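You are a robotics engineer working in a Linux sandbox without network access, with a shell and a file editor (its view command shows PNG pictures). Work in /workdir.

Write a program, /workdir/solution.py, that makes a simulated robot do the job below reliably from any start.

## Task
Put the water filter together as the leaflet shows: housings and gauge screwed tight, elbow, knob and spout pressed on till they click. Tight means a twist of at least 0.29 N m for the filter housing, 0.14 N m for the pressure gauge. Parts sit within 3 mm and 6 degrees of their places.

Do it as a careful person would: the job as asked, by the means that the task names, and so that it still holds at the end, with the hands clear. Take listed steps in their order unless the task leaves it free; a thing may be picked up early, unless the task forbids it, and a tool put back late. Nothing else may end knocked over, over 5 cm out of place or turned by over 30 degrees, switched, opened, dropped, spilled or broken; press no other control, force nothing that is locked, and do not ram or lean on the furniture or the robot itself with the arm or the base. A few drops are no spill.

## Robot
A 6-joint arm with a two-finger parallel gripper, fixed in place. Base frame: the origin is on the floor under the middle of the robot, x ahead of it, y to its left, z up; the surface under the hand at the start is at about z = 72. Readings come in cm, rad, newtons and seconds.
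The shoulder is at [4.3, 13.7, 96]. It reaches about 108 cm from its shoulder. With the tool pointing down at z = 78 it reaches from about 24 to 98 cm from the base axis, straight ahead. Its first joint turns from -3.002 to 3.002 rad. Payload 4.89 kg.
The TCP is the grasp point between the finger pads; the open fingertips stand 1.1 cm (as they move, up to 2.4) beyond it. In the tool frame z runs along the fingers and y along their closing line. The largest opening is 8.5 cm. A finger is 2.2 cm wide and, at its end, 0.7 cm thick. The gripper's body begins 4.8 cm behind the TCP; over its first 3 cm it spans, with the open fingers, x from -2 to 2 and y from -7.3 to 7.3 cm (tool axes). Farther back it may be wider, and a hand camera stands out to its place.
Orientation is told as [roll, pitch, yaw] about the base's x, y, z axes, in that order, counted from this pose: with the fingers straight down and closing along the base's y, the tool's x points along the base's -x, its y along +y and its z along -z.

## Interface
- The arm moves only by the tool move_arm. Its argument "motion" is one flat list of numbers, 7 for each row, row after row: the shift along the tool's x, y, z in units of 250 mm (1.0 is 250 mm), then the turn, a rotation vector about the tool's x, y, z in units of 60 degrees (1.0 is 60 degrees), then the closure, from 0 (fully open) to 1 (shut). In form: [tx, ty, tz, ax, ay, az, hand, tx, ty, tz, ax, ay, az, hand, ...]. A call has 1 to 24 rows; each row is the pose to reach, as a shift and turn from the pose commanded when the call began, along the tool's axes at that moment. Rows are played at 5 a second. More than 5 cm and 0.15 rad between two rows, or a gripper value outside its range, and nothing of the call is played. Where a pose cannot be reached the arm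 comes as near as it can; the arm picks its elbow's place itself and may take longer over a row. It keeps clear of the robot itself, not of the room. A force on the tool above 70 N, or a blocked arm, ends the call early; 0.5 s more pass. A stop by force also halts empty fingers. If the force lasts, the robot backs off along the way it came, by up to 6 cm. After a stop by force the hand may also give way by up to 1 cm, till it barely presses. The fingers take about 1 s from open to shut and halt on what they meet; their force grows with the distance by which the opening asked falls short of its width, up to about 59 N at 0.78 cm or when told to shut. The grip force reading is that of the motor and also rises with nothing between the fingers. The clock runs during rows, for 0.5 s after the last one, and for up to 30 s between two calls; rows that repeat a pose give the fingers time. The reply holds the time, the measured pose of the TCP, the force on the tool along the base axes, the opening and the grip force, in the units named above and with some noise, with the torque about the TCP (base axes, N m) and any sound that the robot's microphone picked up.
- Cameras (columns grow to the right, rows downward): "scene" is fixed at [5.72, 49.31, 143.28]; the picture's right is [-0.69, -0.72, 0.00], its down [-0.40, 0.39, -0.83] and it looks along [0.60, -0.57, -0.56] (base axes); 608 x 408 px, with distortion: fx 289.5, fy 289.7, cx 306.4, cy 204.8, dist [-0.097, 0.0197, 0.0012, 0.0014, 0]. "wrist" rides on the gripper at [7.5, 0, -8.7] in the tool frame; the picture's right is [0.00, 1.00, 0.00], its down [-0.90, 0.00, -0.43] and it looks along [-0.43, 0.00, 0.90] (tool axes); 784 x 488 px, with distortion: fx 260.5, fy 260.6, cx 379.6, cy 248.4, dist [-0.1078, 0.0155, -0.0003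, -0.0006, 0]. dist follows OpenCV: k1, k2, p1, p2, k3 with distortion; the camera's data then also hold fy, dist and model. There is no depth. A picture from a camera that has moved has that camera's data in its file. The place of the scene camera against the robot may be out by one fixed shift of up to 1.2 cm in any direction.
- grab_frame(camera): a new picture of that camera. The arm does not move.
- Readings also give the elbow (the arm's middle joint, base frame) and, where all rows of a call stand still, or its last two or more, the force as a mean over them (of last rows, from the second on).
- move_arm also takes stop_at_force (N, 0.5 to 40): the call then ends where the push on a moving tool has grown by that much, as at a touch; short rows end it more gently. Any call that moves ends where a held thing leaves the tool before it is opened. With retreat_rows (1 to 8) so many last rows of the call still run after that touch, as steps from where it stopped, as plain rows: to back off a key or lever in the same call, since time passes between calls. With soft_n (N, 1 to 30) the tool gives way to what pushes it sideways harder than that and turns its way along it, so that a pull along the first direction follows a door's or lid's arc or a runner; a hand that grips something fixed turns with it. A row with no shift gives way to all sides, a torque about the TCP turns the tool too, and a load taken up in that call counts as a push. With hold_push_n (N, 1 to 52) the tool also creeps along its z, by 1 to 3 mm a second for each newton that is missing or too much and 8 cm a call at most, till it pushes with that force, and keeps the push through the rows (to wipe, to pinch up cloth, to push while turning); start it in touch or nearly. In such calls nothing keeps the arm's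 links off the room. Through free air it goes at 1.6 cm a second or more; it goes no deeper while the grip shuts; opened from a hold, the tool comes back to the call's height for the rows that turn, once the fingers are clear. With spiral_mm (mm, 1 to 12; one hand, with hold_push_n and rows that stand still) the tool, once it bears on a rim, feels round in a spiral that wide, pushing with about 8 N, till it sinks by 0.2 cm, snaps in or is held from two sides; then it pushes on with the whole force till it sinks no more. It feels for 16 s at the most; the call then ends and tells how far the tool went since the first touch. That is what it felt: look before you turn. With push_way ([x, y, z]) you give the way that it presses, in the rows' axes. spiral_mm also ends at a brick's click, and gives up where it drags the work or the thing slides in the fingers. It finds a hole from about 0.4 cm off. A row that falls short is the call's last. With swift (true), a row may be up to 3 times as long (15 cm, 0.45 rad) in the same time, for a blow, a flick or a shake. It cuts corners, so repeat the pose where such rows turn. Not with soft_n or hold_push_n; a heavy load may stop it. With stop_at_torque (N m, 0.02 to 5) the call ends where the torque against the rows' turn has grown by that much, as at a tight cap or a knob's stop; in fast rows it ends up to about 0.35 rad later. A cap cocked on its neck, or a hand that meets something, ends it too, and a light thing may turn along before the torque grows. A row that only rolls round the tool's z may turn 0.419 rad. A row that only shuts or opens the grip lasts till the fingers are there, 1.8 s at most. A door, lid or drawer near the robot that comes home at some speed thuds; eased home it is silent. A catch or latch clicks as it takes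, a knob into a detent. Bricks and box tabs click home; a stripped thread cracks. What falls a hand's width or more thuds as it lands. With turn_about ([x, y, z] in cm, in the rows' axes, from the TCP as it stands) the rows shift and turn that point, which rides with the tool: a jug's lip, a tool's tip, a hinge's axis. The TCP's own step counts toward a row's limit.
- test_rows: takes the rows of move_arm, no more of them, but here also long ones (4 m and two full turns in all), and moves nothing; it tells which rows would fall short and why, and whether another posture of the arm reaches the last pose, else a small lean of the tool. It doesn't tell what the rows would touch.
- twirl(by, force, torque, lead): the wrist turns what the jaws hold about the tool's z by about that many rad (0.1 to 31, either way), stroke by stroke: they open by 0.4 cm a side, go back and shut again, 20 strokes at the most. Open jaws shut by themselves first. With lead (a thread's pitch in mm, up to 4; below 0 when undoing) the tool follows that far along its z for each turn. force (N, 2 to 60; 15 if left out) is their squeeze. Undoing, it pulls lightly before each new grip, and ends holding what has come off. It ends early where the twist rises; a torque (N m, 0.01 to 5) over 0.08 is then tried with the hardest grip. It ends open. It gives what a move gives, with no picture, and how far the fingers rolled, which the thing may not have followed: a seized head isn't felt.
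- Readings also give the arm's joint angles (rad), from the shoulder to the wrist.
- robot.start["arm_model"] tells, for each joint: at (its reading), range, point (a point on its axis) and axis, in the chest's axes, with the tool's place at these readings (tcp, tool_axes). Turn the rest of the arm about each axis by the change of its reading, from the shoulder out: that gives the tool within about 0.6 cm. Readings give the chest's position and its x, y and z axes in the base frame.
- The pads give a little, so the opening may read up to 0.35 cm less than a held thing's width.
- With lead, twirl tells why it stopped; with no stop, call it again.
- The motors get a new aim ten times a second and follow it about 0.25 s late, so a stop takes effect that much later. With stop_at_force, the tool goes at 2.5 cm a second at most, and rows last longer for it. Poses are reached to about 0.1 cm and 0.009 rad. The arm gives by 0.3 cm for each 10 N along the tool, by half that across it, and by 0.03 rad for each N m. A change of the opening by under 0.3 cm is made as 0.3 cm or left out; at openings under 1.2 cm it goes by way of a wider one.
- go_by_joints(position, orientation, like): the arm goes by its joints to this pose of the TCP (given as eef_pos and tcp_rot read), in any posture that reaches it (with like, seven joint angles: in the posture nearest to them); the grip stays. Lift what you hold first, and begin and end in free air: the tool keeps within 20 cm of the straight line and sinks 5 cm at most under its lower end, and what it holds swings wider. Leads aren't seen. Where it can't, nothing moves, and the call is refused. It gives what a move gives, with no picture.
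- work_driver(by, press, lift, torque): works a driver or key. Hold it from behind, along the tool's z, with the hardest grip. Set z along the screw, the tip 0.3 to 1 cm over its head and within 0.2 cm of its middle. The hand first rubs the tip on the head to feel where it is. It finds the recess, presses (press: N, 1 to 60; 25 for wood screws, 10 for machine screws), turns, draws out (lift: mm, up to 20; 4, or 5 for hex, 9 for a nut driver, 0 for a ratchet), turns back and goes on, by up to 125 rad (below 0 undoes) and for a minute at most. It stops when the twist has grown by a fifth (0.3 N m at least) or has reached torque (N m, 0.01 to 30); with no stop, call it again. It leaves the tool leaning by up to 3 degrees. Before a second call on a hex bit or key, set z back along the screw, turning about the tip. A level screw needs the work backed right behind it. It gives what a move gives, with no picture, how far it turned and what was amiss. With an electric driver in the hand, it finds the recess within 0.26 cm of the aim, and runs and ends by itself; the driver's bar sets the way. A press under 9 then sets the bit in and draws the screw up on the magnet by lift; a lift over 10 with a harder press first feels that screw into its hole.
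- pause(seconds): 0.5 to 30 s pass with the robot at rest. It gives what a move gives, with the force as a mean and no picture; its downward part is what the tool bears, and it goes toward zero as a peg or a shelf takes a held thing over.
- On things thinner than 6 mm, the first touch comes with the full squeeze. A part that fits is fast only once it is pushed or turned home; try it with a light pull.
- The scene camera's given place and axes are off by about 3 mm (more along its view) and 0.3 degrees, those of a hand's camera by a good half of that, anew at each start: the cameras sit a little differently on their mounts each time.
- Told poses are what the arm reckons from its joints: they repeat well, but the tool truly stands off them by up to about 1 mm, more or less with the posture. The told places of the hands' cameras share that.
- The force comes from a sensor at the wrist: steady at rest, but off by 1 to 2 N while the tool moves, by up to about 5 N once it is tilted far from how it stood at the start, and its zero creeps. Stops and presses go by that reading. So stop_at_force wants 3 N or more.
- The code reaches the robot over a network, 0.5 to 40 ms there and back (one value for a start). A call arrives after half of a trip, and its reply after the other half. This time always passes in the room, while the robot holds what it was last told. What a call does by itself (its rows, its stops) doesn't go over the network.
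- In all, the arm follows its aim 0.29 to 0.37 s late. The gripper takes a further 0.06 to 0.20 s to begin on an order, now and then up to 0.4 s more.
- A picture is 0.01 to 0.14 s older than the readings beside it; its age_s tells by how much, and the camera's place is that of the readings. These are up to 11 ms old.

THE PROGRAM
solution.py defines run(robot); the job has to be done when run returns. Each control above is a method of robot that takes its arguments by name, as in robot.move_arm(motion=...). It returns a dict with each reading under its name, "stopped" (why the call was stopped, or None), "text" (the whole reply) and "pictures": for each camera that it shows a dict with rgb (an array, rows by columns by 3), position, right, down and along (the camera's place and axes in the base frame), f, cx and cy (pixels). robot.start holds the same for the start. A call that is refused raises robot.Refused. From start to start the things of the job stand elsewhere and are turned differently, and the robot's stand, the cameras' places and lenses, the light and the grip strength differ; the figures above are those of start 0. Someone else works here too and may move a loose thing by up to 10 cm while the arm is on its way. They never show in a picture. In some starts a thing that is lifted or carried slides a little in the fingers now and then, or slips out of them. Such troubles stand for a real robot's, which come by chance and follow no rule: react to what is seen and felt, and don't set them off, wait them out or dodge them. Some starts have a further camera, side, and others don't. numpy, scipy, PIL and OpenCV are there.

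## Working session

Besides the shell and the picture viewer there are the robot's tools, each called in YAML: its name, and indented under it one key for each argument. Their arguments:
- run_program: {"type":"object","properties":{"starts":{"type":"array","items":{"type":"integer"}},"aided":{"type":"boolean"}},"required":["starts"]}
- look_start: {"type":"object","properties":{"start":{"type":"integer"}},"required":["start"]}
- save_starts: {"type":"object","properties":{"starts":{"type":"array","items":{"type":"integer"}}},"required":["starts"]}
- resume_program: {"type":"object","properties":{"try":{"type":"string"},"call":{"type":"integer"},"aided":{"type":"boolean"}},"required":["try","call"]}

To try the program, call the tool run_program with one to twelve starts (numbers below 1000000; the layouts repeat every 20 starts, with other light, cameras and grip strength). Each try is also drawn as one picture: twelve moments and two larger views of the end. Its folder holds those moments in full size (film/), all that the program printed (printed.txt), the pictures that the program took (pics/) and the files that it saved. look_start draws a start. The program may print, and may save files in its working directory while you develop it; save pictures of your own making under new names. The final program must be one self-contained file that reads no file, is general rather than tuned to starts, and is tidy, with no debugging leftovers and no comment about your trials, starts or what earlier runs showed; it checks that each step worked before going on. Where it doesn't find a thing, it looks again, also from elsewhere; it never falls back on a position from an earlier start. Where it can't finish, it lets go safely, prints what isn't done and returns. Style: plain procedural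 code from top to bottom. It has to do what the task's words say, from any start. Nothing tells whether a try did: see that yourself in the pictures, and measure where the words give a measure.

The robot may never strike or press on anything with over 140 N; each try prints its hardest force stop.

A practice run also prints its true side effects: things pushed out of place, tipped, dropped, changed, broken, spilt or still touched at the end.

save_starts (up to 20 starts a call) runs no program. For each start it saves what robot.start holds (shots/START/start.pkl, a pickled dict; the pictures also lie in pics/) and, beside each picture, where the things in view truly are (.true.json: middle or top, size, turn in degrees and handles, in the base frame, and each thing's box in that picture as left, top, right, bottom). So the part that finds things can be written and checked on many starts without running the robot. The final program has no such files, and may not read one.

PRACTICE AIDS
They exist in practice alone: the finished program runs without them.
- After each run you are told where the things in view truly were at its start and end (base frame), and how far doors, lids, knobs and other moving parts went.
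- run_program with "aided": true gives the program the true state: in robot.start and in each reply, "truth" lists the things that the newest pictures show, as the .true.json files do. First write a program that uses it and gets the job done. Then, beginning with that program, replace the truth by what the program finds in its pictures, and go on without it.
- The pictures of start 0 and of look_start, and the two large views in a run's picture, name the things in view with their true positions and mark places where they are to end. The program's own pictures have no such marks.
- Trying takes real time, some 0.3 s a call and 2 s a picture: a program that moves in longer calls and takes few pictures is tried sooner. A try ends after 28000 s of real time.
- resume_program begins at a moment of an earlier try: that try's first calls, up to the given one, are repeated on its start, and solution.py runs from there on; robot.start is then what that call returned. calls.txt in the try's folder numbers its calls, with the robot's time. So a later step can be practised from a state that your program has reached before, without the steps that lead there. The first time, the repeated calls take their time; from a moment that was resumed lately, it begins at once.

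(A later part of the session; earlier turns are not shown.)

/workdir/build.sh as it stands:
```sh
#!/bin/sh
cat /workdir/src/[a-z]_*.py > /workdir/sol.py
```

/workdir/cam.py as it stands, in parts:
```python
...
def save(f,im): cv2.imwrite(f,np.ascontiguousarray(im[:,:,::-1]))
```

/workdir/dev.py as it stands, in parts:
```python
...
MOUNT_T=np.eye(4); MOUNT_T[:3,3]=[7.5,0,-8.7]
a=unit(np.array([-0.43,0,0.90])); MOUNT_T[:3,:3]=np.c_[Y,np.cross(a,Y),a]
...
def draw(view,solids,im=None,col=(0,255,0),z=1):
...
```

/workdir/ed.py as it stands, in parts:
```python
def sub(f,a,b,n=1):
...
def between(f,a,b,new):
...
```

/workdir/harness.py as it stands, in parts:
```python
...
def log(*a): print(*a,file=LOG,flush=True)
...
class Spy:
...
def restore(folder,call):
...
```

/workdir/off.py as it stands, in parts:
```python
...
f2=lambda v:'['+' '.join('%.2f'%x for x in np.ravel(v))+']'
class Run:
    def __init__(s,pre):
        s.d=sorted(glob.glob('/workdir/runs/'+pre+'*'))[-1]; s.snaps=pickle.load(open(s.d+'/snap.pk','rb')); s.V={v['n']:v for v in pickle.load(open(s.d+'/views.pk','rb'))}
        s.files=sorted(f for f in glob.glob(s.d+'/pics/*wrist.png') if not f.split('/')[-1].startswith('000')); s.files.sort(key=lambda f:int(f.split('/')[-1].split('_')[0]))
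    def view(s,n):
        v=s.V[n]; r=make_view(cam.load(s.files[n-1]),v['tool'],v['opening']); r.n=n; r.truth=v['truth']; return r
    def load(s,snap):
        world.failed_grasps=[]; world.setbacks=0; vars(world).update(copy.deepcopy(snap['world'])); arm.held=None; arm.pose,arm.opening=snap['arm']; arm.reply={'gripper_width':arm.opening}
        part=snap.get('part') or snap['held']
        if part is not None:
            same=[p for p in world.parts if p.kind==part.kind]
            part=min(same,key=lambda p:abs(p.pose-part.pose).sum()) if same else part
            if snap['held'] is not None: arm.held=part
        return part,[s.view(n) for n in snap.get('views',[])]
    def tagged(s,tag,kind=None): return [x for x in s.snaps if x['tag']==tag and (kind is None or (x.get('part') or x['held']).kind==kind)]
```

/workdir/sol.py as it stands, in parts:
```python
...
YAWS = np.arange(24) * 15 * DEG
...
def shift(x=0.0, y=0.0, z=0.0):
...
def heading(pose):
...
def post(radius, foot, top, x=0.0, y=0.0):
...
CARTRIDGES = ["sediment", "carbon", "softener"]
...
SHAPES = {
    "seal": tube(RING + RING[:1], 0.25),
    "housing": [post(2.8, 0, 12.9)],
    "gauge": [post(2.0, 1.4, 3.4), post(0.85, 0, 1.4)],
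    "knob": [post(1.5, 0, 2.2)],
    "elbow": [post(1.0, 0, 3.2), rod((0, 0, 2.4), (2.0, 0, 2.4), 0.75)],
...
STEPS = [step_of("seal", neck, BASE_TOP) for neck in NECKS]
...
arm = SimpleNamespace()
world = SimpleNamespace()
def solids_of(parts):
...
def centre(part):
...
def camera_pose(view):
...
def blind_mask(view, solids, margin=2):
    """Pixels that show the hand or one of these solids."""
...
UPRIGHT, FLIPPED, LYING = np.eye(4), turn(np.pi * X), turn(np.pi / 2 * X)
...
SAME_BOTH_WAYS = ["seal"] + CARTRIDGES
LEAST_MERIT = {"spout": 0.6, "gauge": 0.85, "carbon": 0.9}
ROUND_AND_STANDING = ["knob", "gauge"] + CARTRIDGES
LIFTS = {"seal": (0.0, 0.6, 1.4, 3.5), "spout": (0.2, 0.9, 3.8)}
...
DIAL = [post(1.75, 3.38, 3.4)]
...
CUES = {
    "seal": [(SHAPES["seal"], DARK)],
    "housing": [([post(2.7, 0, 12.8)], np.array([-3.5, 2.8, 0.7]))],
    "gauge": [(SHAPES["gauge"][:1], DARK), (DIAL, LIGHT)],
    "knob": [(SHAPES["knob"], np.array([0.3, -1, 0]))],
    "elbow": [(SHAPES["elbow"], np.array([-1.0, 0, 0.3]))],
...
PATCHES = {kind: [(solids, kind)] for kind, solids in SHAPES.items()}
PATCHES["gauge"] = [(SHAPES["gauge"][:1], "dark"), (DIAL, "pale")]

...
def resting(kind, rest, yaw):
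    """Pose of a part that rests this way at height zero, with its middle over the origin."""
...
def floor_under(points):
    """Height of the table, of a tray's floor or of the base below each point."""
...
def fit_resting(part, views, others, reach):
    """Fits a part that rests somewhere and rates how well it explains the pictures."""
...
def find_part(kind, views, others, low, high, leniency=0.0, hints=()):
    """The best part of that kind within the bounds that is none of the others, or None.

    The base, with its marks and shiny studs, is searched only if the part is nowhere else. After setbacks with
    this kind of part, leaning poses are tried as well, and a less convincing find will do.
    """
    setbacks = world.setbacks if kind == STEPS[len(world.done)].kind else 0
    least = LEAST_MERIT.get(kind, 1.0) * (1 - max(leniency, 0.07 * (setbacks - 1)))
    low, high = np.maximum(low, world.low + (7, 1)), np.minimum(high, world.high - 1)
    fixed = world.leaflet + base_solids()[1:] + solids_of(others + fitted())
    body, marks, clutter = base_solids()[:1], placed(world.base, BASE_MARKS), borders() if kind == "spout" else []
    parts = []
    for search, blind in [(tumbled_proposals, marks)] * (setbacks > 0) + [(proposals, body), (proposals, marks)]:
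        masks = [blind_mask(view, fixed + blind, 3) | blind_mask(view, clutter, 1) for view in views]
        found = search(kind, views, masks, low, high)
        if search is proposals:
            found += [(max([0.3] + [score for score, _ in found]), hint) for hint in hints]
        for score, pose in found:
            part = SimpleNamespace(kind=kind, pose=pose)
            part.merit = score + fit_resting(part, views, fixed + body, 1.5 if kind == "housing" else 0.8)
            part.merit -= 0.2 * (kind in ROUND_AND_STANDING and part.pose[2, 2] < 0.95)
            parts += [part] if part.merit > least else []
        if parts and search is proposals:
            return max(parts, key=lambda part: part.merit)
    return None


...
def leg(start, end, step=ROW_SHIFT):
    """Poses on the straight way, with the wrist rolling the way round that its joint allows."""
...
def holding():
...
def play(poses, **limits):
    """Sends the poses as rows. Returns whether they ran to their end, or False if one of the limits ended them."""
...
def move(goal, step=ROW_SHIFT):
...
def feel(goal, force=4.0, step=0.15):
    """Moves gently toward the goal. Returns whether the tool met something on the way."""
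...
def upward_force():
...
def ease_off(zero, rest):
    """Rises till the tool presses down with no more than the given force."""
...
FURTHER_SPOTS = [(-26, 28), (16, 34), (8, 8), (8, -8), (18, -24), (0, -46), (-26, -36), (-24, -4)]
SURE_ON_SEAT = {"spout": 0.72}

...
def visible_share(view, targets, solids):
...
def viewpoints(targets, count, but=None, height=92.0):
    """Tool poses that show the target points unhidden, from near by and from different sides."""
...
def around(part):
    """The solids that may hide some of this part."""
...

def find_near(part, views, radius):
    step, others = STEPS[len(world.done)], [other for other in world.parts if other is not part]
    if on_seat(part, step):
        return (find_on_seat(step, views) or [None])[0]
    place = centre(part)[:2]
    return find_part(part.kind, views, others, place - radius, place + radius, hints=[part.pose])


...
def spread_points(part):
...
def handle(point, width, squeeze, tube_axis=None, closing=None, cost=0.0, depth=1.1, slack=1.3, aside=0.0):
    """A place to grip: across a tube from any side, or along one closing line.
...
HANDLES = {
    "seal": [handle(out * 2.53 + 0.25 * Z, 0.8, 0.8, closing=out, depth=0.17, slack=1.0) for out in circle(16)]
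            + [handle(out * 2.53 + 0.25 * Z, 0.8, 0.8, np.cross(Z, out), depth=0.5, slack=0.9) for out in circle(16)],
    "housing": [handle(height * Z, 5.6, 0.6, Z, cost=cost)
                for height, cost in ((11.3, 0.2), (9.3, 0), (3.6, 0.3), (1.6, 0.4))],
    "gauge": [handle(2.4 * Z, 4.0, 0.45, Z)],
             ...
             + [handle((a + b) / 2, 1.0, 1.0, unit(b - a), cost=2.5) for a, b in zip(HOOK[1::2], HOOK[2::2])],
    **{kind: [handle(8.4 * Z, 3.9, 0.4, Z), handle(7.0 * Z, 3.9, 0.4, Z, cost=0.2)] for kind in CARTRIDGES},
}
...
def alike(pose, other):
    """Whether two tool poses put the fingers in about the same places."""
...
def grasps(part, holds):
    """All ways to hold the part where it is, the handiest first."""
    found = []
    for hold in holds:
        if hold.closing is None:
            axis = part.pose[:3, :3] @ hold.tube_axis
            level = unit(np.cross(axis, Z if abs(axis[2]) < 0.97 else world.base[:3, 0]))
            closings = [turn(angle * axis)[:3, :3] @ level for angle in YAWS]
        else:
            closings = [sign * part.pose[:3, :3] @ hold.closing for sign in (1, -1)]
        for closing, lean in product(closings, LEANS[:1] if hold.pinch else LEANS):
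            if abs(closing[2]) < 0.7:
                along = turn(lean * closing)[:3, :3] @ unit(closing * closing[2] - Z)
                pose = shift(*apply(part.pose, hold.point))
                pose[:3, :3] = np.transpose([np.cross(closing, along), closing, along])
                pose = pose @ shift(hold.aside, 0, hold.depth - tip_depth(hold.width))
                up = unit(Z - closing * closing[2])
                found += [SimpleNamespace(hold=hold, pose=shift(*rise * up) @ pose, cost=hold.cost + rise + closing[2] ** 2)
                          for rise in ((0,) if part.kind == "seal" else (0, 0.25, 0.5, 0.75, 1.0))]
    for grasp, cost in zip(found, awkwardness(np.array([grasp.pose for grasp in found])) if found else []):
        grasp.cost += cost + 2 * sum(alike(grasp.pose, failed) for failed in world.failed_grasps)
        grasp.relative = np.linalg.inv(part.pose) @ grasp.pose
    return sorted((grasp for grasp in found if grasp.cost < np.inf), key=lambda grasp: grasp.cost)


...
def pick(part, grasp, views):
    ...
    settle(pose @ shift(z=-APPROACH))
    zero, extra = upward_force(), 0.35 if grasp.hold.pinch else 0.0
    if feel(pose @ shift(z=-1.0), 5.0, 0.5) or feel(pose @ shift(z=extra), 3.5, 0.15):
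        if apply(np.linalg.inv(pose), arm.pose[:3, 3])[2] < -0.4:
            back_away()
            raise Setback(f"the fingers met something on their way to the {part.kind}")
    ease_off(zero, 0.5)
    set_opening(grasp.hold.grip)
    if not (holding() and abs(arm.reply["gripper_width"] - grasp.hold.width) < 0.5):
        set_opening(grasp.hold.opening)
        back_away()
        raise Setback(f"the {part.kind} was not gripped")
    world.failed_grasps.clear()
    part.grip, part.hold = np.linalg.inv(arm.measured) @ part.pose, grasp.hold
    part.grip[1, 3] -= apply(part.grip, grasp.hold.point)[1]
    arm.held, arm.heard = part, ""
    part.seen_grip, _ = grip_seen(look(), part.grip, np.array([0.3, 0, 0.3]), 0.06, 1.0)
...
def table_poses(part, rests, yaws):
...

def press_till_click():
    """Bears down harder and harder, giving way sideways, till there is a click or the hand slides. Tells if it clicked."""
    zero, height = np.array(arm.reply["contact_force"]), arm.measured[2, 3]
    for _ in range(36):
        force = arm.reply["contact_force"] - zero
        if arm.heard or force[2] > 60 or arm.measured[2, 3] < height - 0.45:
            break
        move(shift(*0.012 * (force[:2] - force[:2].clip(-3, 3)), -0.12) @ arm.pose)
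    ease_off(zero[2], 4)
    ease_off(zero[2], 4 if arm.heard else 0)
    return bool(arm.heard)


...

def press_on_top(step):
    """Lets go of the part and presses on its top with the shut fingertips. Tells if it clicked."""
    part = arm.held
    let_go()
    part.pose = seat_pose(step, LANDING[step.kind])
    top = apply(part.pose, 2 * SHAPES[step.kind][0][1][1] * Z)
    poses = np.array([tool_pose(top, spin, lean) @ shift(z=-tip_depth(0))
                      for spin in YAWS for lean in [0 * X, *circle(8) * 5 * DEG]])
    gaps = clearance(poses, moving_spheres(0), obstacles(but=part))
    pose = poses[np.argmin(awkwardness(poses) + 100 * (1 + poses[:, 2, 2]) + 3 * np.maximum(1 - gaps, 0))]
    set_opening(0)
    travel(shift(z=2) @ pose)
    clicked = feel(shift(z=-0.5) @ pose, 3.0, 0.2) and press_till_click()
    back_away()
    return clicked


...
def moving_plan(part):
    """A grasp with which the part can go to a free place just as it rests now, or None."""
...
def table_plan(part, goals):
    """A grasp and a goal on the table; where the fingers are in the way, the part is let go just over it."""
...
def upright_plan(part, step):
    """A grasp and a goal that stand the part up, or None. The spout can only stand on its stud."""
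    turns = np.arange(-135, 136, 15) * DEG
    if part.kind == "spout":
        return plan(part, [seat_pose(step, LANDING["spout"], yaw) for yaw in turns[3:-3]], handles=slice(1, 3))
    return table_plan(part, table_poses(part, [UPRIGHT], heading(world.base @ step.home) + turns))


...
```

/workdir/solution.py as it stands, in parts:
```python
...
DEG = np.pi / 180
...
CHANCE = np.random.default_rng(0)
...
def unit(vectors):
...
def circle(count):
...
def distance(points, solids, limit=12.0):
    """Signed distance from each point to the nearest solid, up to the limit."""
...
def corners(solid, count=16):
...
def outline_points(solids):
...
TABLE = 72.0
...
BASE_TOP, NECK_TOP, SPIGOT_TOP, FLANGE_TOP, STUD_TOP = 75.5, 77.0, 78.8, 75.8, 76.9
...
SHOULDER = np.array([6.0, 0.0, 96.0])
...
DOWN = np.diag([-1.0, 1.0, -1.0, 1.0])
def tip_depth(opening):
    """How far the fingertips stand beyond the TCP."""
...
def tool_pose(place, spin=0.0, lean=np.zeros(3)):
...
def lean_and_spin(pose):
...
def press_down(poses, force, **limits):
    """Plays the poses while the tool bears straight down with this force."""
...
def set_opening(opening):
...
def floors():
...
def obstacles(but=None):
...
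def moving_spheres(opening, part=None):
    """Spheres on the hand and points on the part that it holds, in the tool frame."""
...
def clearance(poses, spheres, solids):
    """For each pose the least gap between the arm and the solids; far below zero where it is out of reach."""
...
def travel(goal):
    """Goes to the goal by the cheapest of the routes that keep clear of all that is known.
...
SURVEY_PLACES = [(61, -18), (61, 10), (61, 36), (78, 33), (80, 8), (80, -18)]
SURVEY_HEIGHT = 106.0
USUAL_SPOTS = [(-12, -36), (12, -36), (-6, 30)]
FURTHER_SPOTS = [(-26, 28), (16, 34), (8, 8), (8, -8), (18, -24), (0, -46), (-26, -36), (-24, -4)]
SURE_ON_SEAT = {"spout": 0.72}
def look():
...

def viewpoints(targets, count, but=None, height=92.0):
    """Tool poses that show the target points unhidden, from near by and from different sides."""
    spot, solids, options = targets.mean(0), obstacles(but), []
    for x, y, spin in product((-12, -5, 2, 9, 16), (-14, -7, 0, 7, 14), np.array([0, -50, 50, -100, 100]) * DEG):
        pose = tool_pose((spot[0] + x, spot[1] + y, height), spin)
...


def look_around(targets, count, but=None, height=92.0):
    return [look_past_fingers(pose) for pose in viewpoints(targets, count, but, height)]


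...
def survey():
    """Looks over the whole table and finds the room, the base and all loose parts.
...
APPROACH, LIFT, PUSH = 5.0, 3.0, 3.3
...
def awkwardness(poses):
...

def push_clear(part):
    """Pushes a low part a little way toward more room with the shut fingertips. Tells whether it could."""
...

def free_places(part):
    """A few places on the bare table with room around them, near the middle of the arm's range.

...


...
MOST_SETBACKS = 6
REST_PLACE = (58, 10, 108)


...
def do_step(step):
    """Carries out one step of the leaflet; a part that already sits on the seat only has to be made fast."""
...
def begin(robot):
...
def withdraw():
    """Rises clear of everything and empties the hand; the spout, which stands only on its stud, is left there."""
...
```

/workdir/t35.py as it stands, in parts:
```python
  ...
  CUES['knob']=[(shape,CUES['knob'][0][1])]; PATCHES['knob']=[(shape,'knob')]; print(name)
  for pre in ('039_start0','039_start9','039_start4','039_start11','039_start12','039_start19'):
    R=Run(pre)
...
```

```bash
cd /workdir && cp -r src src_bak8 && cat > e3.py <<'E'
from ed import *
sub('d','''    "knob": [(SHAPES["knob"], np.array([0.3, -1, 0]))],''','''    "knob": [([post(1.44, 0.05, 2.1)], np.array([0.3, -1, 0]))],''')
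sub('d','''ROUND_AND_STANDING = ["knob", "gauge"] + CARTRIDGES''','''MOSTLY_STANDING = ["gauge"] + CARTRIDGES''')
sub('d','''kind in ROUND_AND_STANDING''','''kind in MOSTLY_STANDING''')
sub('d','''PATCHES["gauge"] = [(SHAPES["gauge"][:1], "dark"), (DIAL, "pale")]''','''PATCHES.update(gauge=[(SHAPES["gauge"][:1], "dark"), (DIAL, "pale")], knob=[(CUES["knob"][0][0], "knob")])''')
sub('f','''    place = centre(part)[:2]
    return find_part(part.kind, views, others, place - radius, place + radius, hints=[part.pose])''','''    place, hints = centre(part)[:2], [part.pose]
    found = find_part(part.kind, views, others, place - radius, place + radius, hints=hints)
    return rest_of_knob(found, views, around(part)) if found and part.kind == "knob" else found''')
sub('f','''    place, hints = centre(part)[:2], [part.pose]
    found = find_part(part.kind, views, others, place - radius, place + radius, hints=hints)''','''    place = centre(part)[:2]
    found = find_part(part.kind, views, others, place - radius, place + radius, hints=[part.pose])''')
sub('f','''def find_near(part, views, radius):''','''def rest_of_knob(knob, views, others):
    """The knob is nearly as high as it is wide, so only its exact outline tells how it rests."""
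    place, rests = shift(*centre(knob)[:2], floor_under(centre(knob))), [(UPRIGHT, 0.0), *product([LYING], YAWS[:12:2])]
    guesses = [SimpleNamespace(**{**vars(knob), "pose": place @ resting("knob", *rest)}) for rest in rests]
    return max(guesses + [knob], key=lambda guess: fit_resting(guess, views, others, 0.8) + 0.05 * guess.pose[2, 2] ** 8)


def find_near(part, views, radius):''')
sub('f','''SURE_ON_SEAT = {"spout": 0.72}''','''SURE_ON_SEAT = {"spout": 0.72, "sediment": 0.5}''')
sub('g','''    if not (holding() and abs(arm.reply["gripper_width"] - grasp.hold.width) < 0.5):''','''    if not (holding() and -0.5 < arm.reply["gripper_width"] - grasp.hold.width < 0.25):''')
sub('g','''        grasp.cost += cost + 2 * sum(alike(grasp.pose, failed) for failed in world.failed_grasps)''','''        failures = sum(alike(grasp.pose, failed) for failed in world.failed_grasps)
        grasp.cost += cost + (2 * failures if failures < 2 else np.inf)''')
sub('g','''    **{kind: [handle(8.4 * Z, 3.9, 0.4, Z), handle(7.0 * Z, 3.9, 0.4, Z, cost=0.2)] for kind in CARTRIDGES},''','''    **{kind: [handle(height * Z, 3.9, 0.4, Z, cost=cost) for height, cost in ((8.4, 0), (7.0, 0.2), (3.5, 0.2), (2.1, 0))]
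       for kind in CARTRIDGES},''')
sub('i','''    return table_plan(part, table_poses(part, [UPRIGHT], heading(world.base @ step.home) + turns))''','''    rests = [UPRIGHT, FLIPPED] if part.kind in SAME_BOTH_WAYS else [UPRIGHT]
    return table_plan(part, table_poses(part, rests, heading(world.base @ step.home) + turns))''')
between('h','def press_till_click():','def press_on_top(step):','''def press_till_click(zero):
    """Bears down harder and harder, giving way sideways, till there is a click or the hand slides. Tells if it clicked."""
    start, height = np.array(arm.reply["contact_force"]), arm.measured[2, 3]
    for _ in range(36):
        force = arm.reply["contact_force"] - start
        if arm.heard or force[2] > 60 or arm.measured[2, 3] < height - 0.45:
            break
        move(shift(*0.012 * (force[:2] - force[:2].clip(-3, 3)), -0.12) @ arm.pose)
    for rest in (4, 4) if arm.heard else (4, 0, 0, 0):
        ease_off(zero, rest)
    return bool(arm.heard)


def holds_fast(zero):
    """Whether the held part withstands a light pull."""
    pose = arm.pose
    fast = feel(shift(z=0.6) @ pose, 9.0, 0.08) and upward_force() < zero - 4
    move(pose)
    return fast


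''')
E
grep -n "press_till_click\|holds_fast" src/*; cat ed.py; grep -v '#   e' runs/039_start4/log.txt | grep -B22 -A3 '^PRESSED' | cut -c1-150 | head -60
```

```text
src/h_fit.py:93:def press_till_click():
src/h_fit.py:106:def holds_fast():
src/h_fit.py:126:    clicked = feel(shift(z=-0.5) @ pose, 3.0, 0.2) and press_till_click()
src/h_fit.py:133:    if not (press_till_click() or holds_fast() or step.kind != "spout" and press_on_top(step)):
def sub(f,a,b,n=1):
    f='/workdir/'+(f if '.' in f else 'src/'+{'a':'a_geometry','b':'b_arm','c':'c_vision','d':'d_find','e':'e_move','f':'f_look','g':'g_grasp','h':'h_fit','i':'i_run'}[f]+'.py')
    s=open(f).read(); assert s.count(a)>=1,(f,a); assert n is None or s.count(a)==n,(f,a,s.count(a)); open(f,'w').write(s.replace(a,b))
def between(f,a,b,new):
    f='/workdir/'+(f if '.' in f else 'src/'+{'a':'a_geometry','b':'b_arm','c':'c_vision','d':'d_find','e':'e_move','f':'f_look','g':'g_grasp','h':'h_fit','i':'i_run'}[f]+'.py')
    s=open(f).read(); i=s.index(a); j=s.index(b,i) if b else len(s); open(f,'w').write(s[:i]+new+s[j:])
GRIP 366 kept knob c[81.37 -10.51 81.49] tilt 0.3 head -109.4 ERR[-0.03 -0.01 -0.01] ttilt 0.0 tyaw 35.0
    #1453 2  [80.87 -10.30 83.86] r [0.00 -24.41 -24.01] F [0.10 -0.80 0.50] M [0.12 0.04 0.06] w 2.96 52.7  
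    #1454 8 {'stop_at_force': 4.0} [80.89 -10.33 80.71] r [0.00 -24.41 -24.01] F [0.20 -1.10 0.30] M [0.16 0.06 0.08] w 2.96 52.3  
    #1455 1  [80.82 -10.26 80.84] r [0.00 -24.41 -24.01] F [0.20 -0.50 0.40] M [0.08 0.07 0.04] w 2.96 53.0  
    #1456 9 {'stop_at_force': 4.0} [80.80 -10.29 79.78] r [0.00 -24.41 -24.01] F [0.20 -1.00 1.00] M [0.13 0.08 0.07] w 2.96 52.5  
    #1457 11 {'stop_at_force': 4.0} [80.78 -10.31 79.39] r [0.00 -24.41 -24.01] F [0.40 -0.70 1.30] M [0.13 0.11 0.05] w 2.96 52.9 stopped in row 8: t
LANDED 75.90
    #1458 1  [80.79 -10.31 79.39] r [0.00 -24.52 -24.01] F [0.20 -0.90 3.30] M [0.14 0.05 0.08] w 2.96 52.8  
    #1459 1  [80.78 -10.31 79.39] r [0.00 -24.52 -24.01] F [0.10 -0.60 5.20] M [0.11 0.10 0.05] w 2.96 52.8  
    #1460 1  [80.79 -10.31 79.38] r [0.00 -24.58 -24.01] F [-0.40 -0.60 8.70] M [0.11 0.09 0.07] w 2.96 52.8  
    #1461 1  [80.80 -10.32 79.38] r [0.00 -24.69 -24.01] F [-1.00 -0.70 10.60] M [0.14 0.09 0.07] w 2.96 52.6  
    #1462 1  [80.81 -10.32 79.38] r [-0.11 -24.69 -24.01] F [-1.30 -0.40 12.60] M [0.10 0.16 0.05] w 2.96 52.9  
    #1463 1  [80.80 -10.33 79.37] r [-0.11 -24.69 -24.01] F [-2.00 -0.40 14.40] M [0.12 0.13 0.05] w 2.96 52.4  
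    #1464 1  [80.80 -10.33 79.37] r [-0.11 -24.81 -24.01] F [-2.10 -0.20 16.20] M [0.11 0.16 0.03] w 2.96 52.9  
    #1465 1  [80.80 -10.34 79.36] r [-0.11 -24.92 -24.01] F [-2.90 0.00 19.80] M [0.10 0.17 0.05] w 2.96 52.8  
    #1466 1  [80.80 -10.34 79.36] r [0.00 -24.92 -24.01] F [-3.30 0.20 21.70] M [0.09 0.14 0.05] w 2.96 53.0  
    #1467 1  [80.80 -10.34 79.36] r [0.00 -24.98 -24.01] F [-3.80 0.30 23.70] M [0.09 0.12 0.05] w 2.96 52.9  
    #1468 1  [80.80 -10.34 79.35] r [0.00 -25.10 -24.01] F [-4.10 0.60 25.60] M [0.07 0.11 0.04] w 2.96 52.8  
NOTE 1469 None snap [-4.00 0.20 25.00] 
    #1469 1  [80.77 -10.33 79.27] r [-0.11 -25.10 -24.01] F [-4.00 0.20 25.00] M [0.07 0.13 0.05] w 2.96 53.0  snap
    #1470 1  [80.77 -10.32 79.27] r [-0.11 -25.10 -24.01] F [-2.20 0.20 15.70] M [-0.01 -0.03 0.00] w 2.96 52.6  
    #1471 1  [80.77 -10.33 79.27] r [-0.11 -24.92 -24.06] F [-0.80 -0.20 8.20] M [-0.01 -0.12 0.01] w 2.96 52.3  
PRESSED snap
    #1472 1  [80.76 -10.32 79.27] r [0.00 -24.98 -24.12] F [0.20 -0.60 0.40] M [0.10 0.05 0.05] w 4.32 0.0  
    #1473 2  [78.90 -9.48 83.38] r [0.11 -24.52 -24.12] F [0.50 -0.80 0.00] M [0.12 0.06 0.04] w 4.32 0.1  
STEP 11 elbow call 1473 cpu 649
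--
HOVER True spout c[81.43 -14.39 82.64] tilt 5.7 head 80.5 ERR[0.03 -0.09 -0.06] ttilt 5.0 tyaw 170.0 sup 0.58 agr 0.40/0.46 555
    #1982 2  [81.45 -16.55 93.75] r [-1.49 -0.11 -99.92] F [0.20 -0.20 0.20] M [-0.01 0.01 -0.03] w 3.39 0.1  
    #1983 9 {'stop_at_force': 5.0} [81.35 -16.50 89.72] r [-1.38 -0.11 -99.92] F [0.80 -0.40 0.40] M [0.01 0.09 -0.02] w 3.39 0.1  
    #1984 7 {'stop_at_force': 3.5} [81.32 -16.47 88.77] r [-1.49 -0.11 -99.87] F [0.90 0.10 0.30] M [-0.05 0.10 -0.02] w 3.39 0.1  
    #1985 1  [81.28 -16.47 88.78] r [-1.60 -0.11 -99.92] F [-0.10 0.10 0.40] M [-0.03 0.09 -0.03] w 0.88 54.0  
    pic 556
REF spout c[81.46 -14.39 82.64] tilt 5.7 head 80.5 ERR[-0.04 0.01 -0.06] ttilt 5.0 tyaw 170.0 w 0.88
    #1987 13  [81.02 -17.40 88.89] r [0.23 4.87 -4.64] F [2.30 0.10 0.10] M [-0.05 -0.15 -0.03] w 0.88 53.9  
    #1988 1  [81.03 -17.35 88.80] r [0.00 4.81 -4.70] F [3.30 0.00 0.10] M [-0.10 -0.11 -0.04] w 0.88 53.4  
    #1989 1  [81.02 -17.42 88.74] r [0.29 4.93 -4.70] F [2.50 0.90 3.30] M [0.07 -0.12 -0.03] w 0.88 53.5  
    #1990 1  [81.01 -17.38 88.74] r [0.11 4.76 -4.70] F [2.70 0.10 5.20] M [-0.01 -0.06 -0.03] w 0.88 53.7  
    #1991 1  [81.06 -17.39 88.73] r [0.11 4.98 -4.70] F [1.10 0.20 8.20] M [0.05 -0.03 -0.04] w 0.88 53.9  
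    #1992 1  [81.01 -17.41 88.73] r [0.17 4.81 -4.70] F [2.20 1.20 9.20] M [0.03 -0.07 -0.04] w 0.88 53.3  
    #1993 1  [81.06 -17.42 88.72] r [0.17 4.98 -4.70] F [1.30 0.70 11.80] M [0.08 0.06 -0.03] w 0.88 53.8  
    #1994 1  [81.05 -17.41 88.72] r [0.11 4.98 -4.70] F [1.20 0.10 13.80] M [0.05 0.05 -0.04] w 0.88 53.9  
    #1995 1  [81.05 -17.40 88.72] r [0.00 4.87 -4.70] F [1.10 -0.10 15.60] M [0.06 0.05 -0.04] w 0.88 53.3  
    #1996 1  [81.05 -17.40 88.71] r [0.00 4.98 -4.70] F [1.10 0.00 17.10] M [0.03 0.11 -0.05] w 0.88 53.6  
    #1997 1  [81.06 -17.40 88.71] r [0.00 4.98 -4.70] F [0.80 0.10 21.30] M [0.05 0.17 -0.04] w 0.88 53.6  
NOTE 1998 None snap [-2.60 3.40 21.70] 
    #1998 1  [80.95 -17.36 88.63] r [0.11 4.98 -4.70] F [-2.60 3.40 21.70] M [0.07 0.09 -0.06] w 0.88 53.3  snap
    #1999 1  [80.95 -17.35 88.63] r [0.11 4.98 -4.70] F [-1.20 1.30 12.10] M [0.02 0.00 -0.03] w 0.88 53.8  
    #2000 1  [80.95 -17.35 88.63] r [0.11 4.98 -4.70] F [-0.30 0.80 6.00] M [-0.02 -0.09 -0.02] w 0.88 54.0  
PRESSED snap
    #2001 1  [80.88 -17.34 88.62] r [0.11 4.98 -4.70] F [0.80 -0.40 0.20] M [0.02 0.08 -0.03] w 3.39 0.0  
    #2002 2  [81.37 -17.43 93.27] r [-0.11 5.27 -4.70] F [0.80 -0.30 -0.10] M [-0.02 0.08 -0.04] w 3.39 0.1  
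WITHDRAW call 2002 held None
```

```bash
cd /workdir && python3 - <<'E'
s=open('e3.py').read(); s=s[:s.index("between('h'")]
s+='''
between('h','def holds_fast():','def press_on_top(step):',\'\'\'def holds_fast():
    """Whether the held part withstands a light pull."""
    pose, height = arm.pose, arm.measured[2, 3]
    for _ in range(14):
        fast = upward_force() < arm.idle_force - 4.5
        if fast or arm.measured[2, 3] > height + 0.3:
            break
        move(shift(z=0.1) @ arm.pose)
    move(pose)
    return fast


\'\'\')
sub('e',\'\'\'        play([*leg(arm.pose, goal), goal])


def feel\'\'\',\'\'\'        play([*leg(arm.pose, goal), goal])
    arm.idle_force = upward_force()


def feel\'\'\')
sub('g',\'\'\'    zero, extra = upward_force(), 0.35 if grasp.hold.pinch else 0.0\'\'\',\'\'\'    extra = 0.35 if grasp.hold.pinch else 0.0\'\'\')
sub('g','ease_off(zero, 0.5)','ease_off(arm.idle_force, 0.5)')
'''
open('e3.py','w').write(s)
E
python3 e3.py && ./build.sh && cat > t36.py <<'E'
from off import *
R=Run('039_start4'); S=[s for s in R.tagged('survey') if len(s['world']['done'])==11][1]; R.load(S); world.done=STEPS[:11]; world.sample_view=R.view(1)
part=[p for p in world.parts if p.kind=='elbow'][0]; print(f2(centre(part)),world.low,world.high,f2(world.base[:2,3]))
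print(len(viewpoints(spread_points(part),3,part)))
t=time.time(); print('moving',bool(moving_plan(part)),'upright',bool(upright_plan(part,STEPS[11])),len(grasps(part,HANDLES['elbow'])),time.time()-t)
R=Run('039_start11'); S=R.tagged('inspect','softener')[-1]; part,views=R.load(S); world.done=STEPS[:5]
print(f2(centre(part)),f2(part.pose[:3,2]),world.low,world.high)
t=time.time(); print('moving',bool(moving_plan(part)),'upright',bool(upright_plan(part,STEPS[5])),len(grasps(part,HANDLES['softener'])),time.time()-t)
E
python3 t36.py
```

```text
Traceback (most recent call last):
  File "/workdir/t36.py", line 2, in <module>
    R=Run('039_start4'); S=[s for s in R.tagged('survey') if len(s['world']['done'])==11][1]; R.load(S); world.done=STEPS[:11]; world.sample_view=R.view(1)
                                                                                                                                                  ~~~~~~^^^
  File "/workdir/off.py", line 11, in view
    v=s.V[n]; r=make_view(cam.load(s.files[n-1]),v['tool'],v['opening']); r.n=n; r.truth=v['truth']; return r
      ~~~^^^
KeyError: 1
```

```bash
cd /workdir && sed -i 's/R.view(1)/R.view(2)/' t36.py && python3 t36.py
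```

```text
[104.70 -33.76 72.85] [ 34.65657615 -59.28734086] [113.65657615  37.01265914] [86.10 -6.51]Traceback (most recent call last):
  File "/workdir/t36.py", line 4, in <module>
    print(len(viewpoints(spread_points(part),3,part)))
              ~~~~~~~~~~^^^^^^^^^^^^^^^^^^^^^^^^^^^^
  File "/workdir/sol.py", line 1089, in viewpoints
    view = SimpleNamespace(**{**vars(world.sample_view), "told": pose @ arm.camera_seat})
                                                                        ^^^^^^^^^^^^^^^
AttributeError: 'types.SimpleNamespace' object has no attribute 'camera_seat'
```

```bash
cd /workdir && python3 - <<'E'
from ed import *
sub('off.py',"class Run:","from dev import MOUNT_T\narm.camera_seat=MOUNT_T\nclass Run:")
E
python3 t36.py
```

```text
[104.70 -33.76 72.85] [ 34.65657615 -59.28734086] [113.65657615  37.01265914] [86.10 -6.51]
3
moving True upright False 40 0.2859079837799072
[73.46 -42.72 73.89] [1.00 -0.08 -0.04] [ 24.54113059 -44.31437958] [103.54113059  51.98562042]
moving False upright False 1486 8.268998146057129
```

```bash
cd /workdir && cat > t37.py <<'E'
from off import *
R=Run('039_start4'); S=[s for s in R.tagged('step') if len(s['world']['done'])==11][1]; R.load(S); world.done=STEPS[:11]; world.setbacks=1
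part=[p for p in world.parts if p.kind=='elbow'][0]
ns=[n for n,v in R.V.items() if v['call']>S['call']][1:4]; views=[R.view(n) for n in ns]
for v in views: print(f2(v.tool[:3,3]),f2(camera_pose(v)[:3,3]),visible_share(v,spread_points(part),around(part)))
f=find_near(part,views,12); print(f and (f.merit,f2(centre(f))))
print(fit_resting(part,views,around(part),0.8),f2(centre(part)))
cam.save('v/a.png',np.vstack([np.hstack([draw(v,solids_of([part])),np.dstack([blind_mask(v,world.leaflet,3)*255]*3)]) for v in views[:2]]))
E
python3 t37.py
```

```text
[92.59 -20.12 92.06] [87.90 -14.39 100.71] 0.0
[92.58 -20.11 92.08] [87.89 -14.38 100.72] 0.0
[92.58 -20.11 92.08] [87.89 -14.38 100.72] 0.0
None
0.0 [104.67 -33.74 72.89]
```

View /workdir/v/a.png

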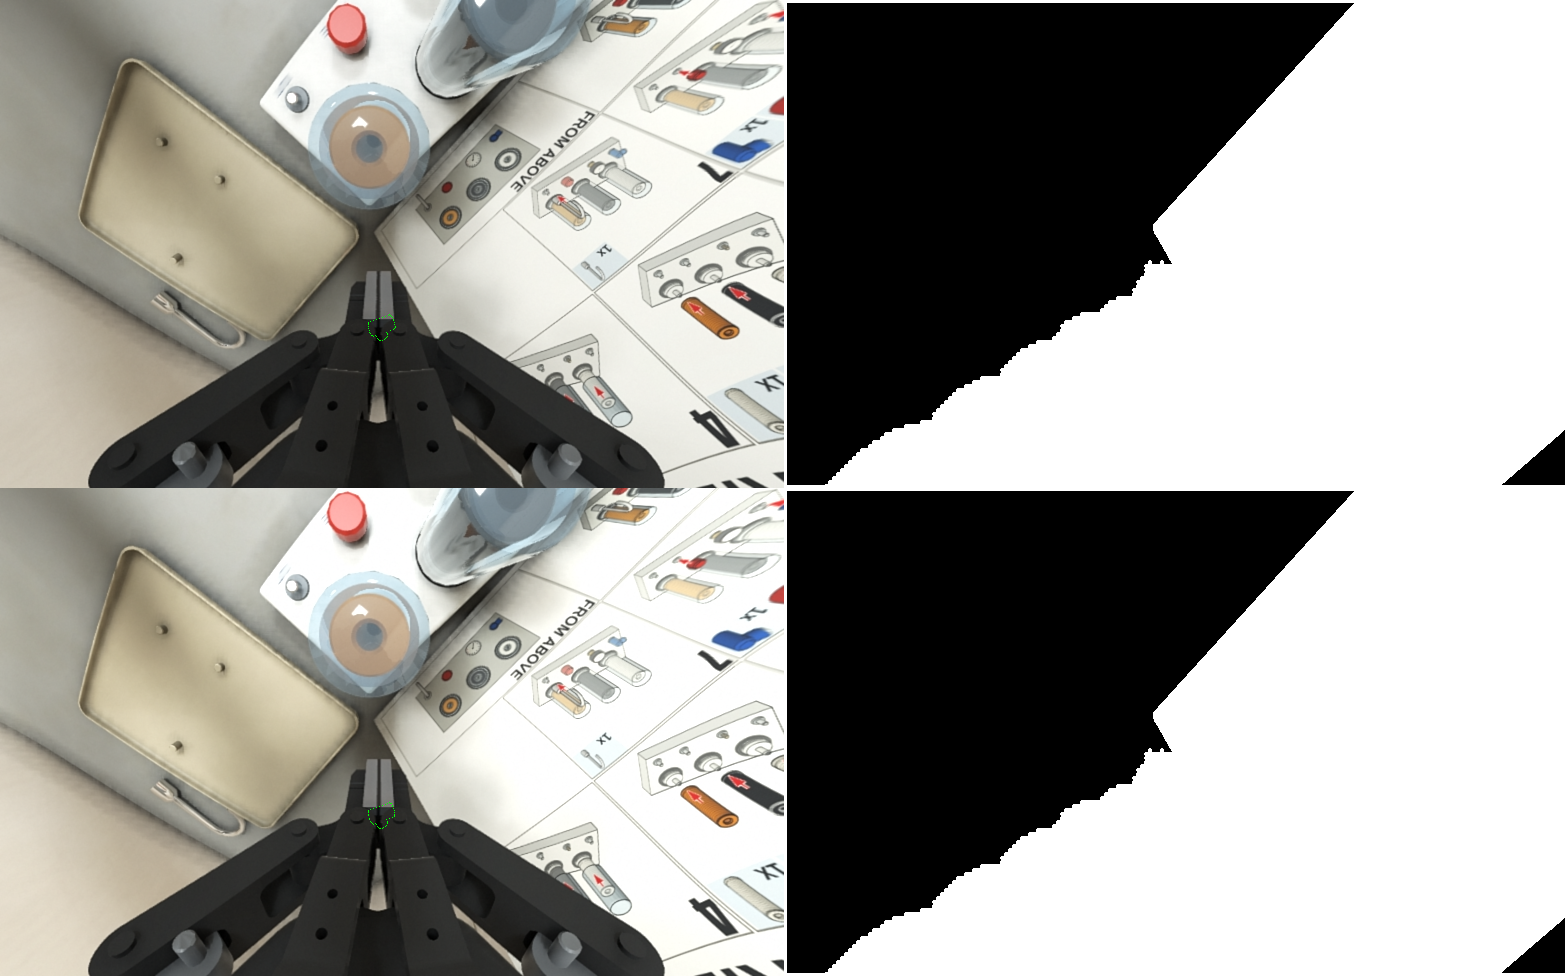

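```bash
cd /workdir && cat > e3.py <<'E'
from ed import *
between('f','def viewpoints(','def look_around(','''def rate_viewpoint(pose, targets, solids):
    """The pose, its line of sight and how well the targets show from there."""
    view = SimpleNamespace(**{**vars(world.sample_view), "told": pose @ arm.camera_seat})
    sight, spin = targets.mean(0) - view.told[:3, 3], lean_and_spin(pose)[1]
    shown = visible_share(view, targets, solids) if unit(sight) @ view.told[:3, 2] > 0.75 else 0.0
    return pose, unit(sight), shown ** 2 * 25 / np.linalg.norm(sight) * (1 - 0.08 * abs(spin))


def viewpoints(targets, count, but=None, height=92.0):
    """Tool poses that show the target points unhidden, from near by and from different sides.

    Toward the ends of its range the hand leans outward to see them.
    """
    spot, solids, options = targets.mean(0) * (1, 1, 0), obstacles(but), []
    outward, spheres = unit((spot - REST_PLACE) * (1, 1, 0)), np.vstack([moving_spheres(0), moving_spheres(7)])
    for lean in (0, 30 * DEG):
        poses = np.array([tool_pose(spot + (x, y, height) - 22 * lean * outward, spin * DEG, lean * np.cross(outward, Z))
                          for x, y, spin in product((-12, -5, 2, 9, 16), (-14, -7, 0, 7, 14), (0, -50, 50, -100, 100))])
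        options += [rate_viewpoint(pose, targets, solids) for pose in poses[clearance(poses, spheres, obstacles()) > 2]]
        chosen, gains = [], np.array([0.9 * rating for _, _, rating in options] + [0.0])
        while len(chosen) < count and gains.max() > (0.0 if lean else 0.15):
            pose, sight, _ = options[gains.argmax()]
            gains = np.minimum(gains, [rating * np.linalg.norm(other - sight) for _, other, rating in options] + [0.0])
            chosen.append(pose)
        if len(chosen) == count:
            break
    return sorted(chosen, key=lambda pose: heading(pose @ DOWN))


''')
sub('i','REST_PLACE = (58, 10, 108)\n','')
sub('f','SURVEY_HEIGHT = 106.0\n','SURVEY_HEIGHT = 106.0\nREST_PLACE = (58, 10, 108)\n')
between('g','def push_clear(part):','def free_places(','''def fingertip_pose(part, heights, back_off, way):
    """The handiest pose of the shut fingertips next to the part from which they can go this way, or None."""
    own, solids, spheres = solids_of([part]), obstacles(but=part) + floors(), moving_spheres(0)
    inside = np.array([tool_pose((*own[0][0][:2, 3], height), spin, lean) @ shift(z=-tip_depth(0))
                       for height, spin in product(heights, YAWS)
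                       for lean in [0 * X, *np.vstack([circle(8) * tilt * DEG for tilt in (20, 40, 54)])]])
    poses = inside.copy()
    for _ in range(30):
        poses[clearance(poses, spheres, own) < 0.3, :3, 3] += 0.3 * back_off
    gaps = np.min([clearance(shift(*offset) @ poses, spheres, solids)
                   for offset in (0 * Z, way / 2, way, 2 * Z, APPROACH * Z)], 0)
    stand_off = np.linalg.norm((poses - inside)[:, :3, 3], axis=1)
    costs = np.where(gaps > 0.2, awkwardness(poses) + 0.3 / np.maximum(gaps, 0.2) + stand_off, np.inf)
    return poses[costs.argmin()] if costs.min() < np.inf else None


def push_clear(part):
    """Moves a low part a little way toward more room with the shut fingertips. Tells whether it could.

    They push it from the side or, where they cannot get behind it, draw it along by its top.
    """
    own, solids = solids_of([part]), obstacles(but=part) + floors()[-1:] * int(floor_under(centre(part)) < BASE_TOP)
    points, ways = outline_points(own), circle(16) * PUSH
    bottom, top = np.sort(corners(own[0])[:, 2])[[0, -1]]
    room = sum(distance(points + share * ways[:, None], solids).min(1) for share in (0.3, 0.6, 1))
    room -= 3 * np.maximum(np.linalg.norm((centre(part) + ways - SHOULDER)[:, :2], axis=1) - 88, 0)
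    for way in ways[np.argsort(-room + CHANCE.normal(0, 0.3, len(ways)))[:7]] if top < TABLE + 7 else []:
        pose = fingertip_pose(part, (top - 0.8, max(top - 1.4, bottom + 0.5), (top + bottom) / 2), -unit(way), way)
        by_top = pose is None
        if by_top:
            pose = fingertip_pose(part, [top], Z, way - 0.8 * Z)
        if pose is not None:
            set_opening(0)
            travel(shift(z=APPROACH) @ pose)
            touched = feel(shift(z=-1.2 * by_top) @ pose, 4.0, 0.3)
            if by_top and touched:
                press_down(leg(arm.pose, shift(*way) @ arm.pose, 0.15), 4)
            elif not by_top:
                feel(shift(*way + 0.15 * touched * Z) @ arm.pose, 6.0, 0.3)
            move(shift(*APPROACH * Z - 0.2 * way) @ arm.pose)
            part.pose = shift(*(0.5 if by_top else 0.8) * way) @ part.pose
            return True
    return False


''')
sub('g','''            elif not by_top:
                feel(shift(*way + 0.15 * touched * Z) @ arm.pose, 6.0, 0.3)
''','''            elif not by_top:
                move(shift(z=0.15 * touched) @ arm.pose)
                feel(shift(*way) @ arm.pose, 6.0, 0.3)
''')
E
python3 e3.py; ./build.sh; cat > t38.py <<'E'
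from off import *
import importlib.util
spec=importlib.util.spec_from_file_location('old','solution.py'); old=importlib.util.module_from_spec(spec); spec.loader.exec_module(old); old.world=world; old.arm=arm
R=Run('039_start4'); S=[s for s in R.tagged('survey') if len(s['world']['done'])==11][1]; R.load(S); world.done=STEPS[:11]; world.sample_view=R.view(2)
part=[p for p in world.parts if p.kind=='elbow'][0]
show=lambda P,part:[(f2(p[:3,3]),int(np.degrees(np.arccos(-p[2,2]))),'%.2f'%rate_viewpoint(p,spread_points(part),obstacles(part))[2]) for p in P]
print(show(viewpoints(spread_points(part),3,part),part))
same=n=0
for pre in ('039_start4','039_start11','039_start12'):
    R=Run(pre)
    for S in R.tagged('inspect')[::2]:
        part,_=R.load(S); a=viewpoints(spread_points(part),3,part); b=old.viewpoints(spread_points(part),3,part); n+=1
        if len(a)==len(b) and np.allclose(a,b): same+=1
        else: print(part.kind,f2(centre(part)),show(a,part),'\n     old',show(b,part))
print(same,n)
for name in ('set_opening','travel','move','press_down'): setattr(sol,name,lambda *a,name=name,**k:print(name,f2(a[0][:3,3])+f2(a[0][:3,2]) if np.shape(a[0])==(4,4) else ''))
def feel(p,*a): arm.pose=p; print('feel',f2(p[:3,3])); return True
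sol.feel=feel
for pre,kind,i in (('039_start11','softener',-1),('039_start9','knob',2),('039_start9','knob',-1)):
    R=Run(pre); part,_=R.load(R.tagged('inspect',kind)[i]); t=time.time(); c=centre(part); print(kind,f2(c),f2(world.base[:2,3]),sol.push_clear(part),f2(centre(part)-c),time.time()-t)
E
python3 t38.py
```

```text
[('[98.27 -33.15 92.00]', 29, '0.77'), ('[98.27 -40.15 92.00]', 29, '0.87'), ('[98.27 -19.15 92.00]', 29, '0.66')]
softener [73.46 -42.71 73.90] [('[85.95 -38.61 92.00]', 29, '0.48'), ('[85.95 -17.61 92.00]', 29, '0.49'), ('[78.95 -31.61 92.00]', 29, '0.57')] 
     old [('[68.13 -28.68 92.00]', 0, '0.50'), ('[61.13 -28.68 92.00]', 0, '0.40'), ('[68.13 -28.68 92.00]', 0, '0.43')]
softener [73.47 -42.74 73.89] [('[85.96 -38.64 92.00]', 29, '0.48'), ('[85.96 -17.64 92.00]', 29, '0.49'), ('[78.96 -31.64 92.00]', 29, '0.57')] 
     old [('[68.14 -28.71 92.00]', 0, '0.50'), ('[61.14 -28.71 92.00]', 0, '0.40'), ('[68.14 -28.71 92.00]', 0, '0.43')]
46 48
set_opening 
travel [73.46 -41.13 83.54][-0.00 -0.64 -0.77]
feel [73.46 -41.13 77.34]
press_down 
move [73.46 -41.79 82.34][-0.00 -0.64 -0.77]
softener [73.46 -42.72 73.89] [77.30 8.44] True [0.00 1.65 0.00] 2.6264092922210693
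set_opening 
travel [70.71 2.86 86.57][0.34 -0.00 -0.94]
feel [70.71 2.86 80.37]
press_down 
move [71.18 2.39 85.37][0.34 -0.00 -0.94]
knob [71.56 2.86 76.91] [71.25 7.88] True [-1.17 1.17 0.00] 3.384188413619995
knob [75.57 3.63 76.74] [71.21 7.92] False [0.00 0.00 0.00] 22.03764843940735
```

```bash
cd /workdir && python3 - <<'E'
from ed import *
sub('g','press_down(leg(arm.pose, shift(*way) @ arm.pose, 0.15), 4)','press_down(leg(arm.pose, shift(*0.75 * way) @ arm.pose, 0.15), 4)')
E
./build.sh; cat dev3.py; cat devfull.py; ./L 039_start11 | grep 'STEP 5'; ./L 039_start9 | grep 'STEP 10'; ./L 039_start4 | grep 'STEP 11'; sed -n '1,3p;1000,1003p' runs/039_start11/calls.txt | cut -c1-150
```

```text
import sys; sys.path.insert(0,'/workdir')
from harness import *
def run(robot):
    try:
        R=Spy(robot); sol.begin(R)
        if robot.start['time']<800:
            restore('/workdir/runs/035_start60',213); world.setbacks=1
            sol.withdraw(); sol.survey(); sol.do_step(STEPS[2])
        else:
            restore('/workdir/runs/035_start48',783)
            real=sol.press_till_click
            sol.press_till_click=lambda: False if arm.held else real()
            for i in (10,11): sol.do_step(STEPS[i])
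            sol.withdraw(); sol.look()
        print('ok')
    except Exception as e:
        log(traceback.format_exc()[-1500:]); print(repr(e))
import sys; sys.path.insert(0,'/workdir')
from harness import *
def run(robot):
    t0=time.time()
    try:
        sol.run(Spy(robot))
    except Exception as e:
        log(traceback.format_exc()[-1500:]); print(repr(e))
    print(N['calls'],N['pics'],'cpu',time.process_time(),'wall %.0f %.0f'%(t0%1e5,time.time()-t0),'rss',__import__('resource').getrusage(0).ru_maxrss//1024)
STEP 5 softener call 793 cpu 490
STEP 5 softener call 860 cpu 528
STEP 5 softener call 931 cpu 604
STEP 5 softener call 1004 cpu 676
STEP 5 softener call 1076 cpu 746
STEP 10 knob call 1125 cpu 496
STEP 10 knob call 1191 cpu 528
STEP 10 knob call 1278 cpu 602
STEP 10 knob call 1335 cpu 633
STEP 10 knob call 1493 cpu 777
STEP 11 elbow call 1473 cpu 649
STEP 11 elbow call 1540 cpu 680
STEP 11 elbow call 1611 cpu 723
STEP 11 elbow call 1676 cpu 756
STEP 11 elbow call 1744 cpu 789
1 0.0 s grab_frame
2 1.5 s move_arm
3 3.4 s move_arm
1000 1784.9 s move_arm
1001 1784.9 s grab_frame
1002 1787.5 s move_arm
1003 1788.6 s move_arm
```

```bash
cd /workdir && cat > dev4.py <<'E'
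"""dev only: resume; finds the try by the time, then does STEPS_ON steps with the normal loop"""
import sys,glob; sys.path.insert(0,'/workdir')
from harness import *
CASES=[('039_start11',860,1),('039_start9',1335,1),('039_start4',1540,1),('039_start0',1380,1)]
def run(robot):
    try:
        R=Spy(robot); t=robot.start['time']; sol.begin(R)
        when=lambda c:float(open('/workdir/runs/%s/calls.txt'%c[0]).read().split('\n')[c[1]-1].split()[1])
        name,call,count=min(CASES,key=lambda c:abs(when(c)-t)); log('CASE',name,call,t)
        restore('/workdir/runs/'+name,call); end=len(world.done)+count; world.setbacks=1
        while len(world.done)<end and world.setbacks<5:
            try:
                if world.setbacks: sol.withdraw(); sol.survey()
                sol.do_step(STEPS[len(world.done)]); world.setbacks=0
            except (Setback,robot.Refused) as e:
                sol.print(e); world.setbacks+=1
        sol.withdraw(); sol.travel(tool_pose(REST_PLACE)); sol.look()
        print('end',world.setbacks)
    except Exception as e:
        log(traceback.format_exc()[-1500:]); print(repr(e))
E
cp dev4.py solution.py
```

```text
(no output)
```

resume_program:
  try: "039_start11"
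  call: 860
  aided: true

```text
start 11: the program ran to its end; ended at 1994 s after 213 calls; force stops 0; side effects: none; picture: runs/040_start11/film.png
truly, at the start (base frame, cm): filter base middle [77.2, 8.4, 75.4], turned -90.0 degrees; housing seal middle [64.2, 44.5, 73.6], turned -90.0 degrees; sediment cartridge middle [74.1, -19.3, 77.8], turned -105.0 degrees; housing seal middle [64.2, 37.4, 73.6], turned -90.0 degrees; carbon cartridge middle [67.3, -27.6, 77.8], turned -135.0 degrees; housing seal middle [64.2, 30.3, 73.6], turned -90.0 degrees; softener cartridge middle [82.8, -39.0, 77.2], turned -20.0 degrees; filter housing middle [60.8, 17.7, 74.8], turned 100.0 degrees; filter housing middle [72.2, 37.4, 79.0], turned -90.0 degrees; filter housing middle [51.4, 22.8, 74.8], turned 97.0 degrees; inlet elbow middle [75.5, -39.6, 72.9], turned 92.0 degrees; pressure gauge middle [64.2, 0.7, 73.7], turned -176.0 degrees; valve knob middle [49.7, 2.8, 73.1], turned -132.0 degrees; swan spout middle [85.9, -26.0, 72.8], turned 115.0 degrees; draining tray middle [68.7, -20.6, 72.9], turned -90.0 degrees
truly, at the end (base frame, cm): filter base middle [77.2, 8.4, 75.4], turned -90.0 degrees; housing seal middle [80.0, -0.4, 75.7], turned -132.0 degrees; sediment cartridge middle [80.0, 17.2, 82.3], turned -73.0 degrees; housing seal middle [80.0, 8.4, 75.8], turned -66.0 degrees; carbon cartridge middle [79.9, 8.4, 82.3], turned 60.0 degrees; housing seal middle [80.0, 17.2, 75.7], turned -138.0 degrees; softener cartridge middle [80.0, -0.4, 82.3], turned 60.0 degrees; filter housing middle [60.8, 17.7, 74.8], turned 100.0 degrees; filter housing middle [72.2, 37.4, 79.0], turned -90.0 degrees; filter housing middle [51.4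, 22.8, 74.8], turned 97.0 degrees; inlet elbow middle [76.0, -37.2, 72.9], turned 126.0 degrees; pressure gauge middle [64.2, 0.7, 73.7], turned -176.0 degrees; valve knob middle [49.7, 2.8, 73.1], turned -132.0 degrees; swan spout middle [85.9, -26.0, 72.8], turned 116.0 degrees
end 0
```

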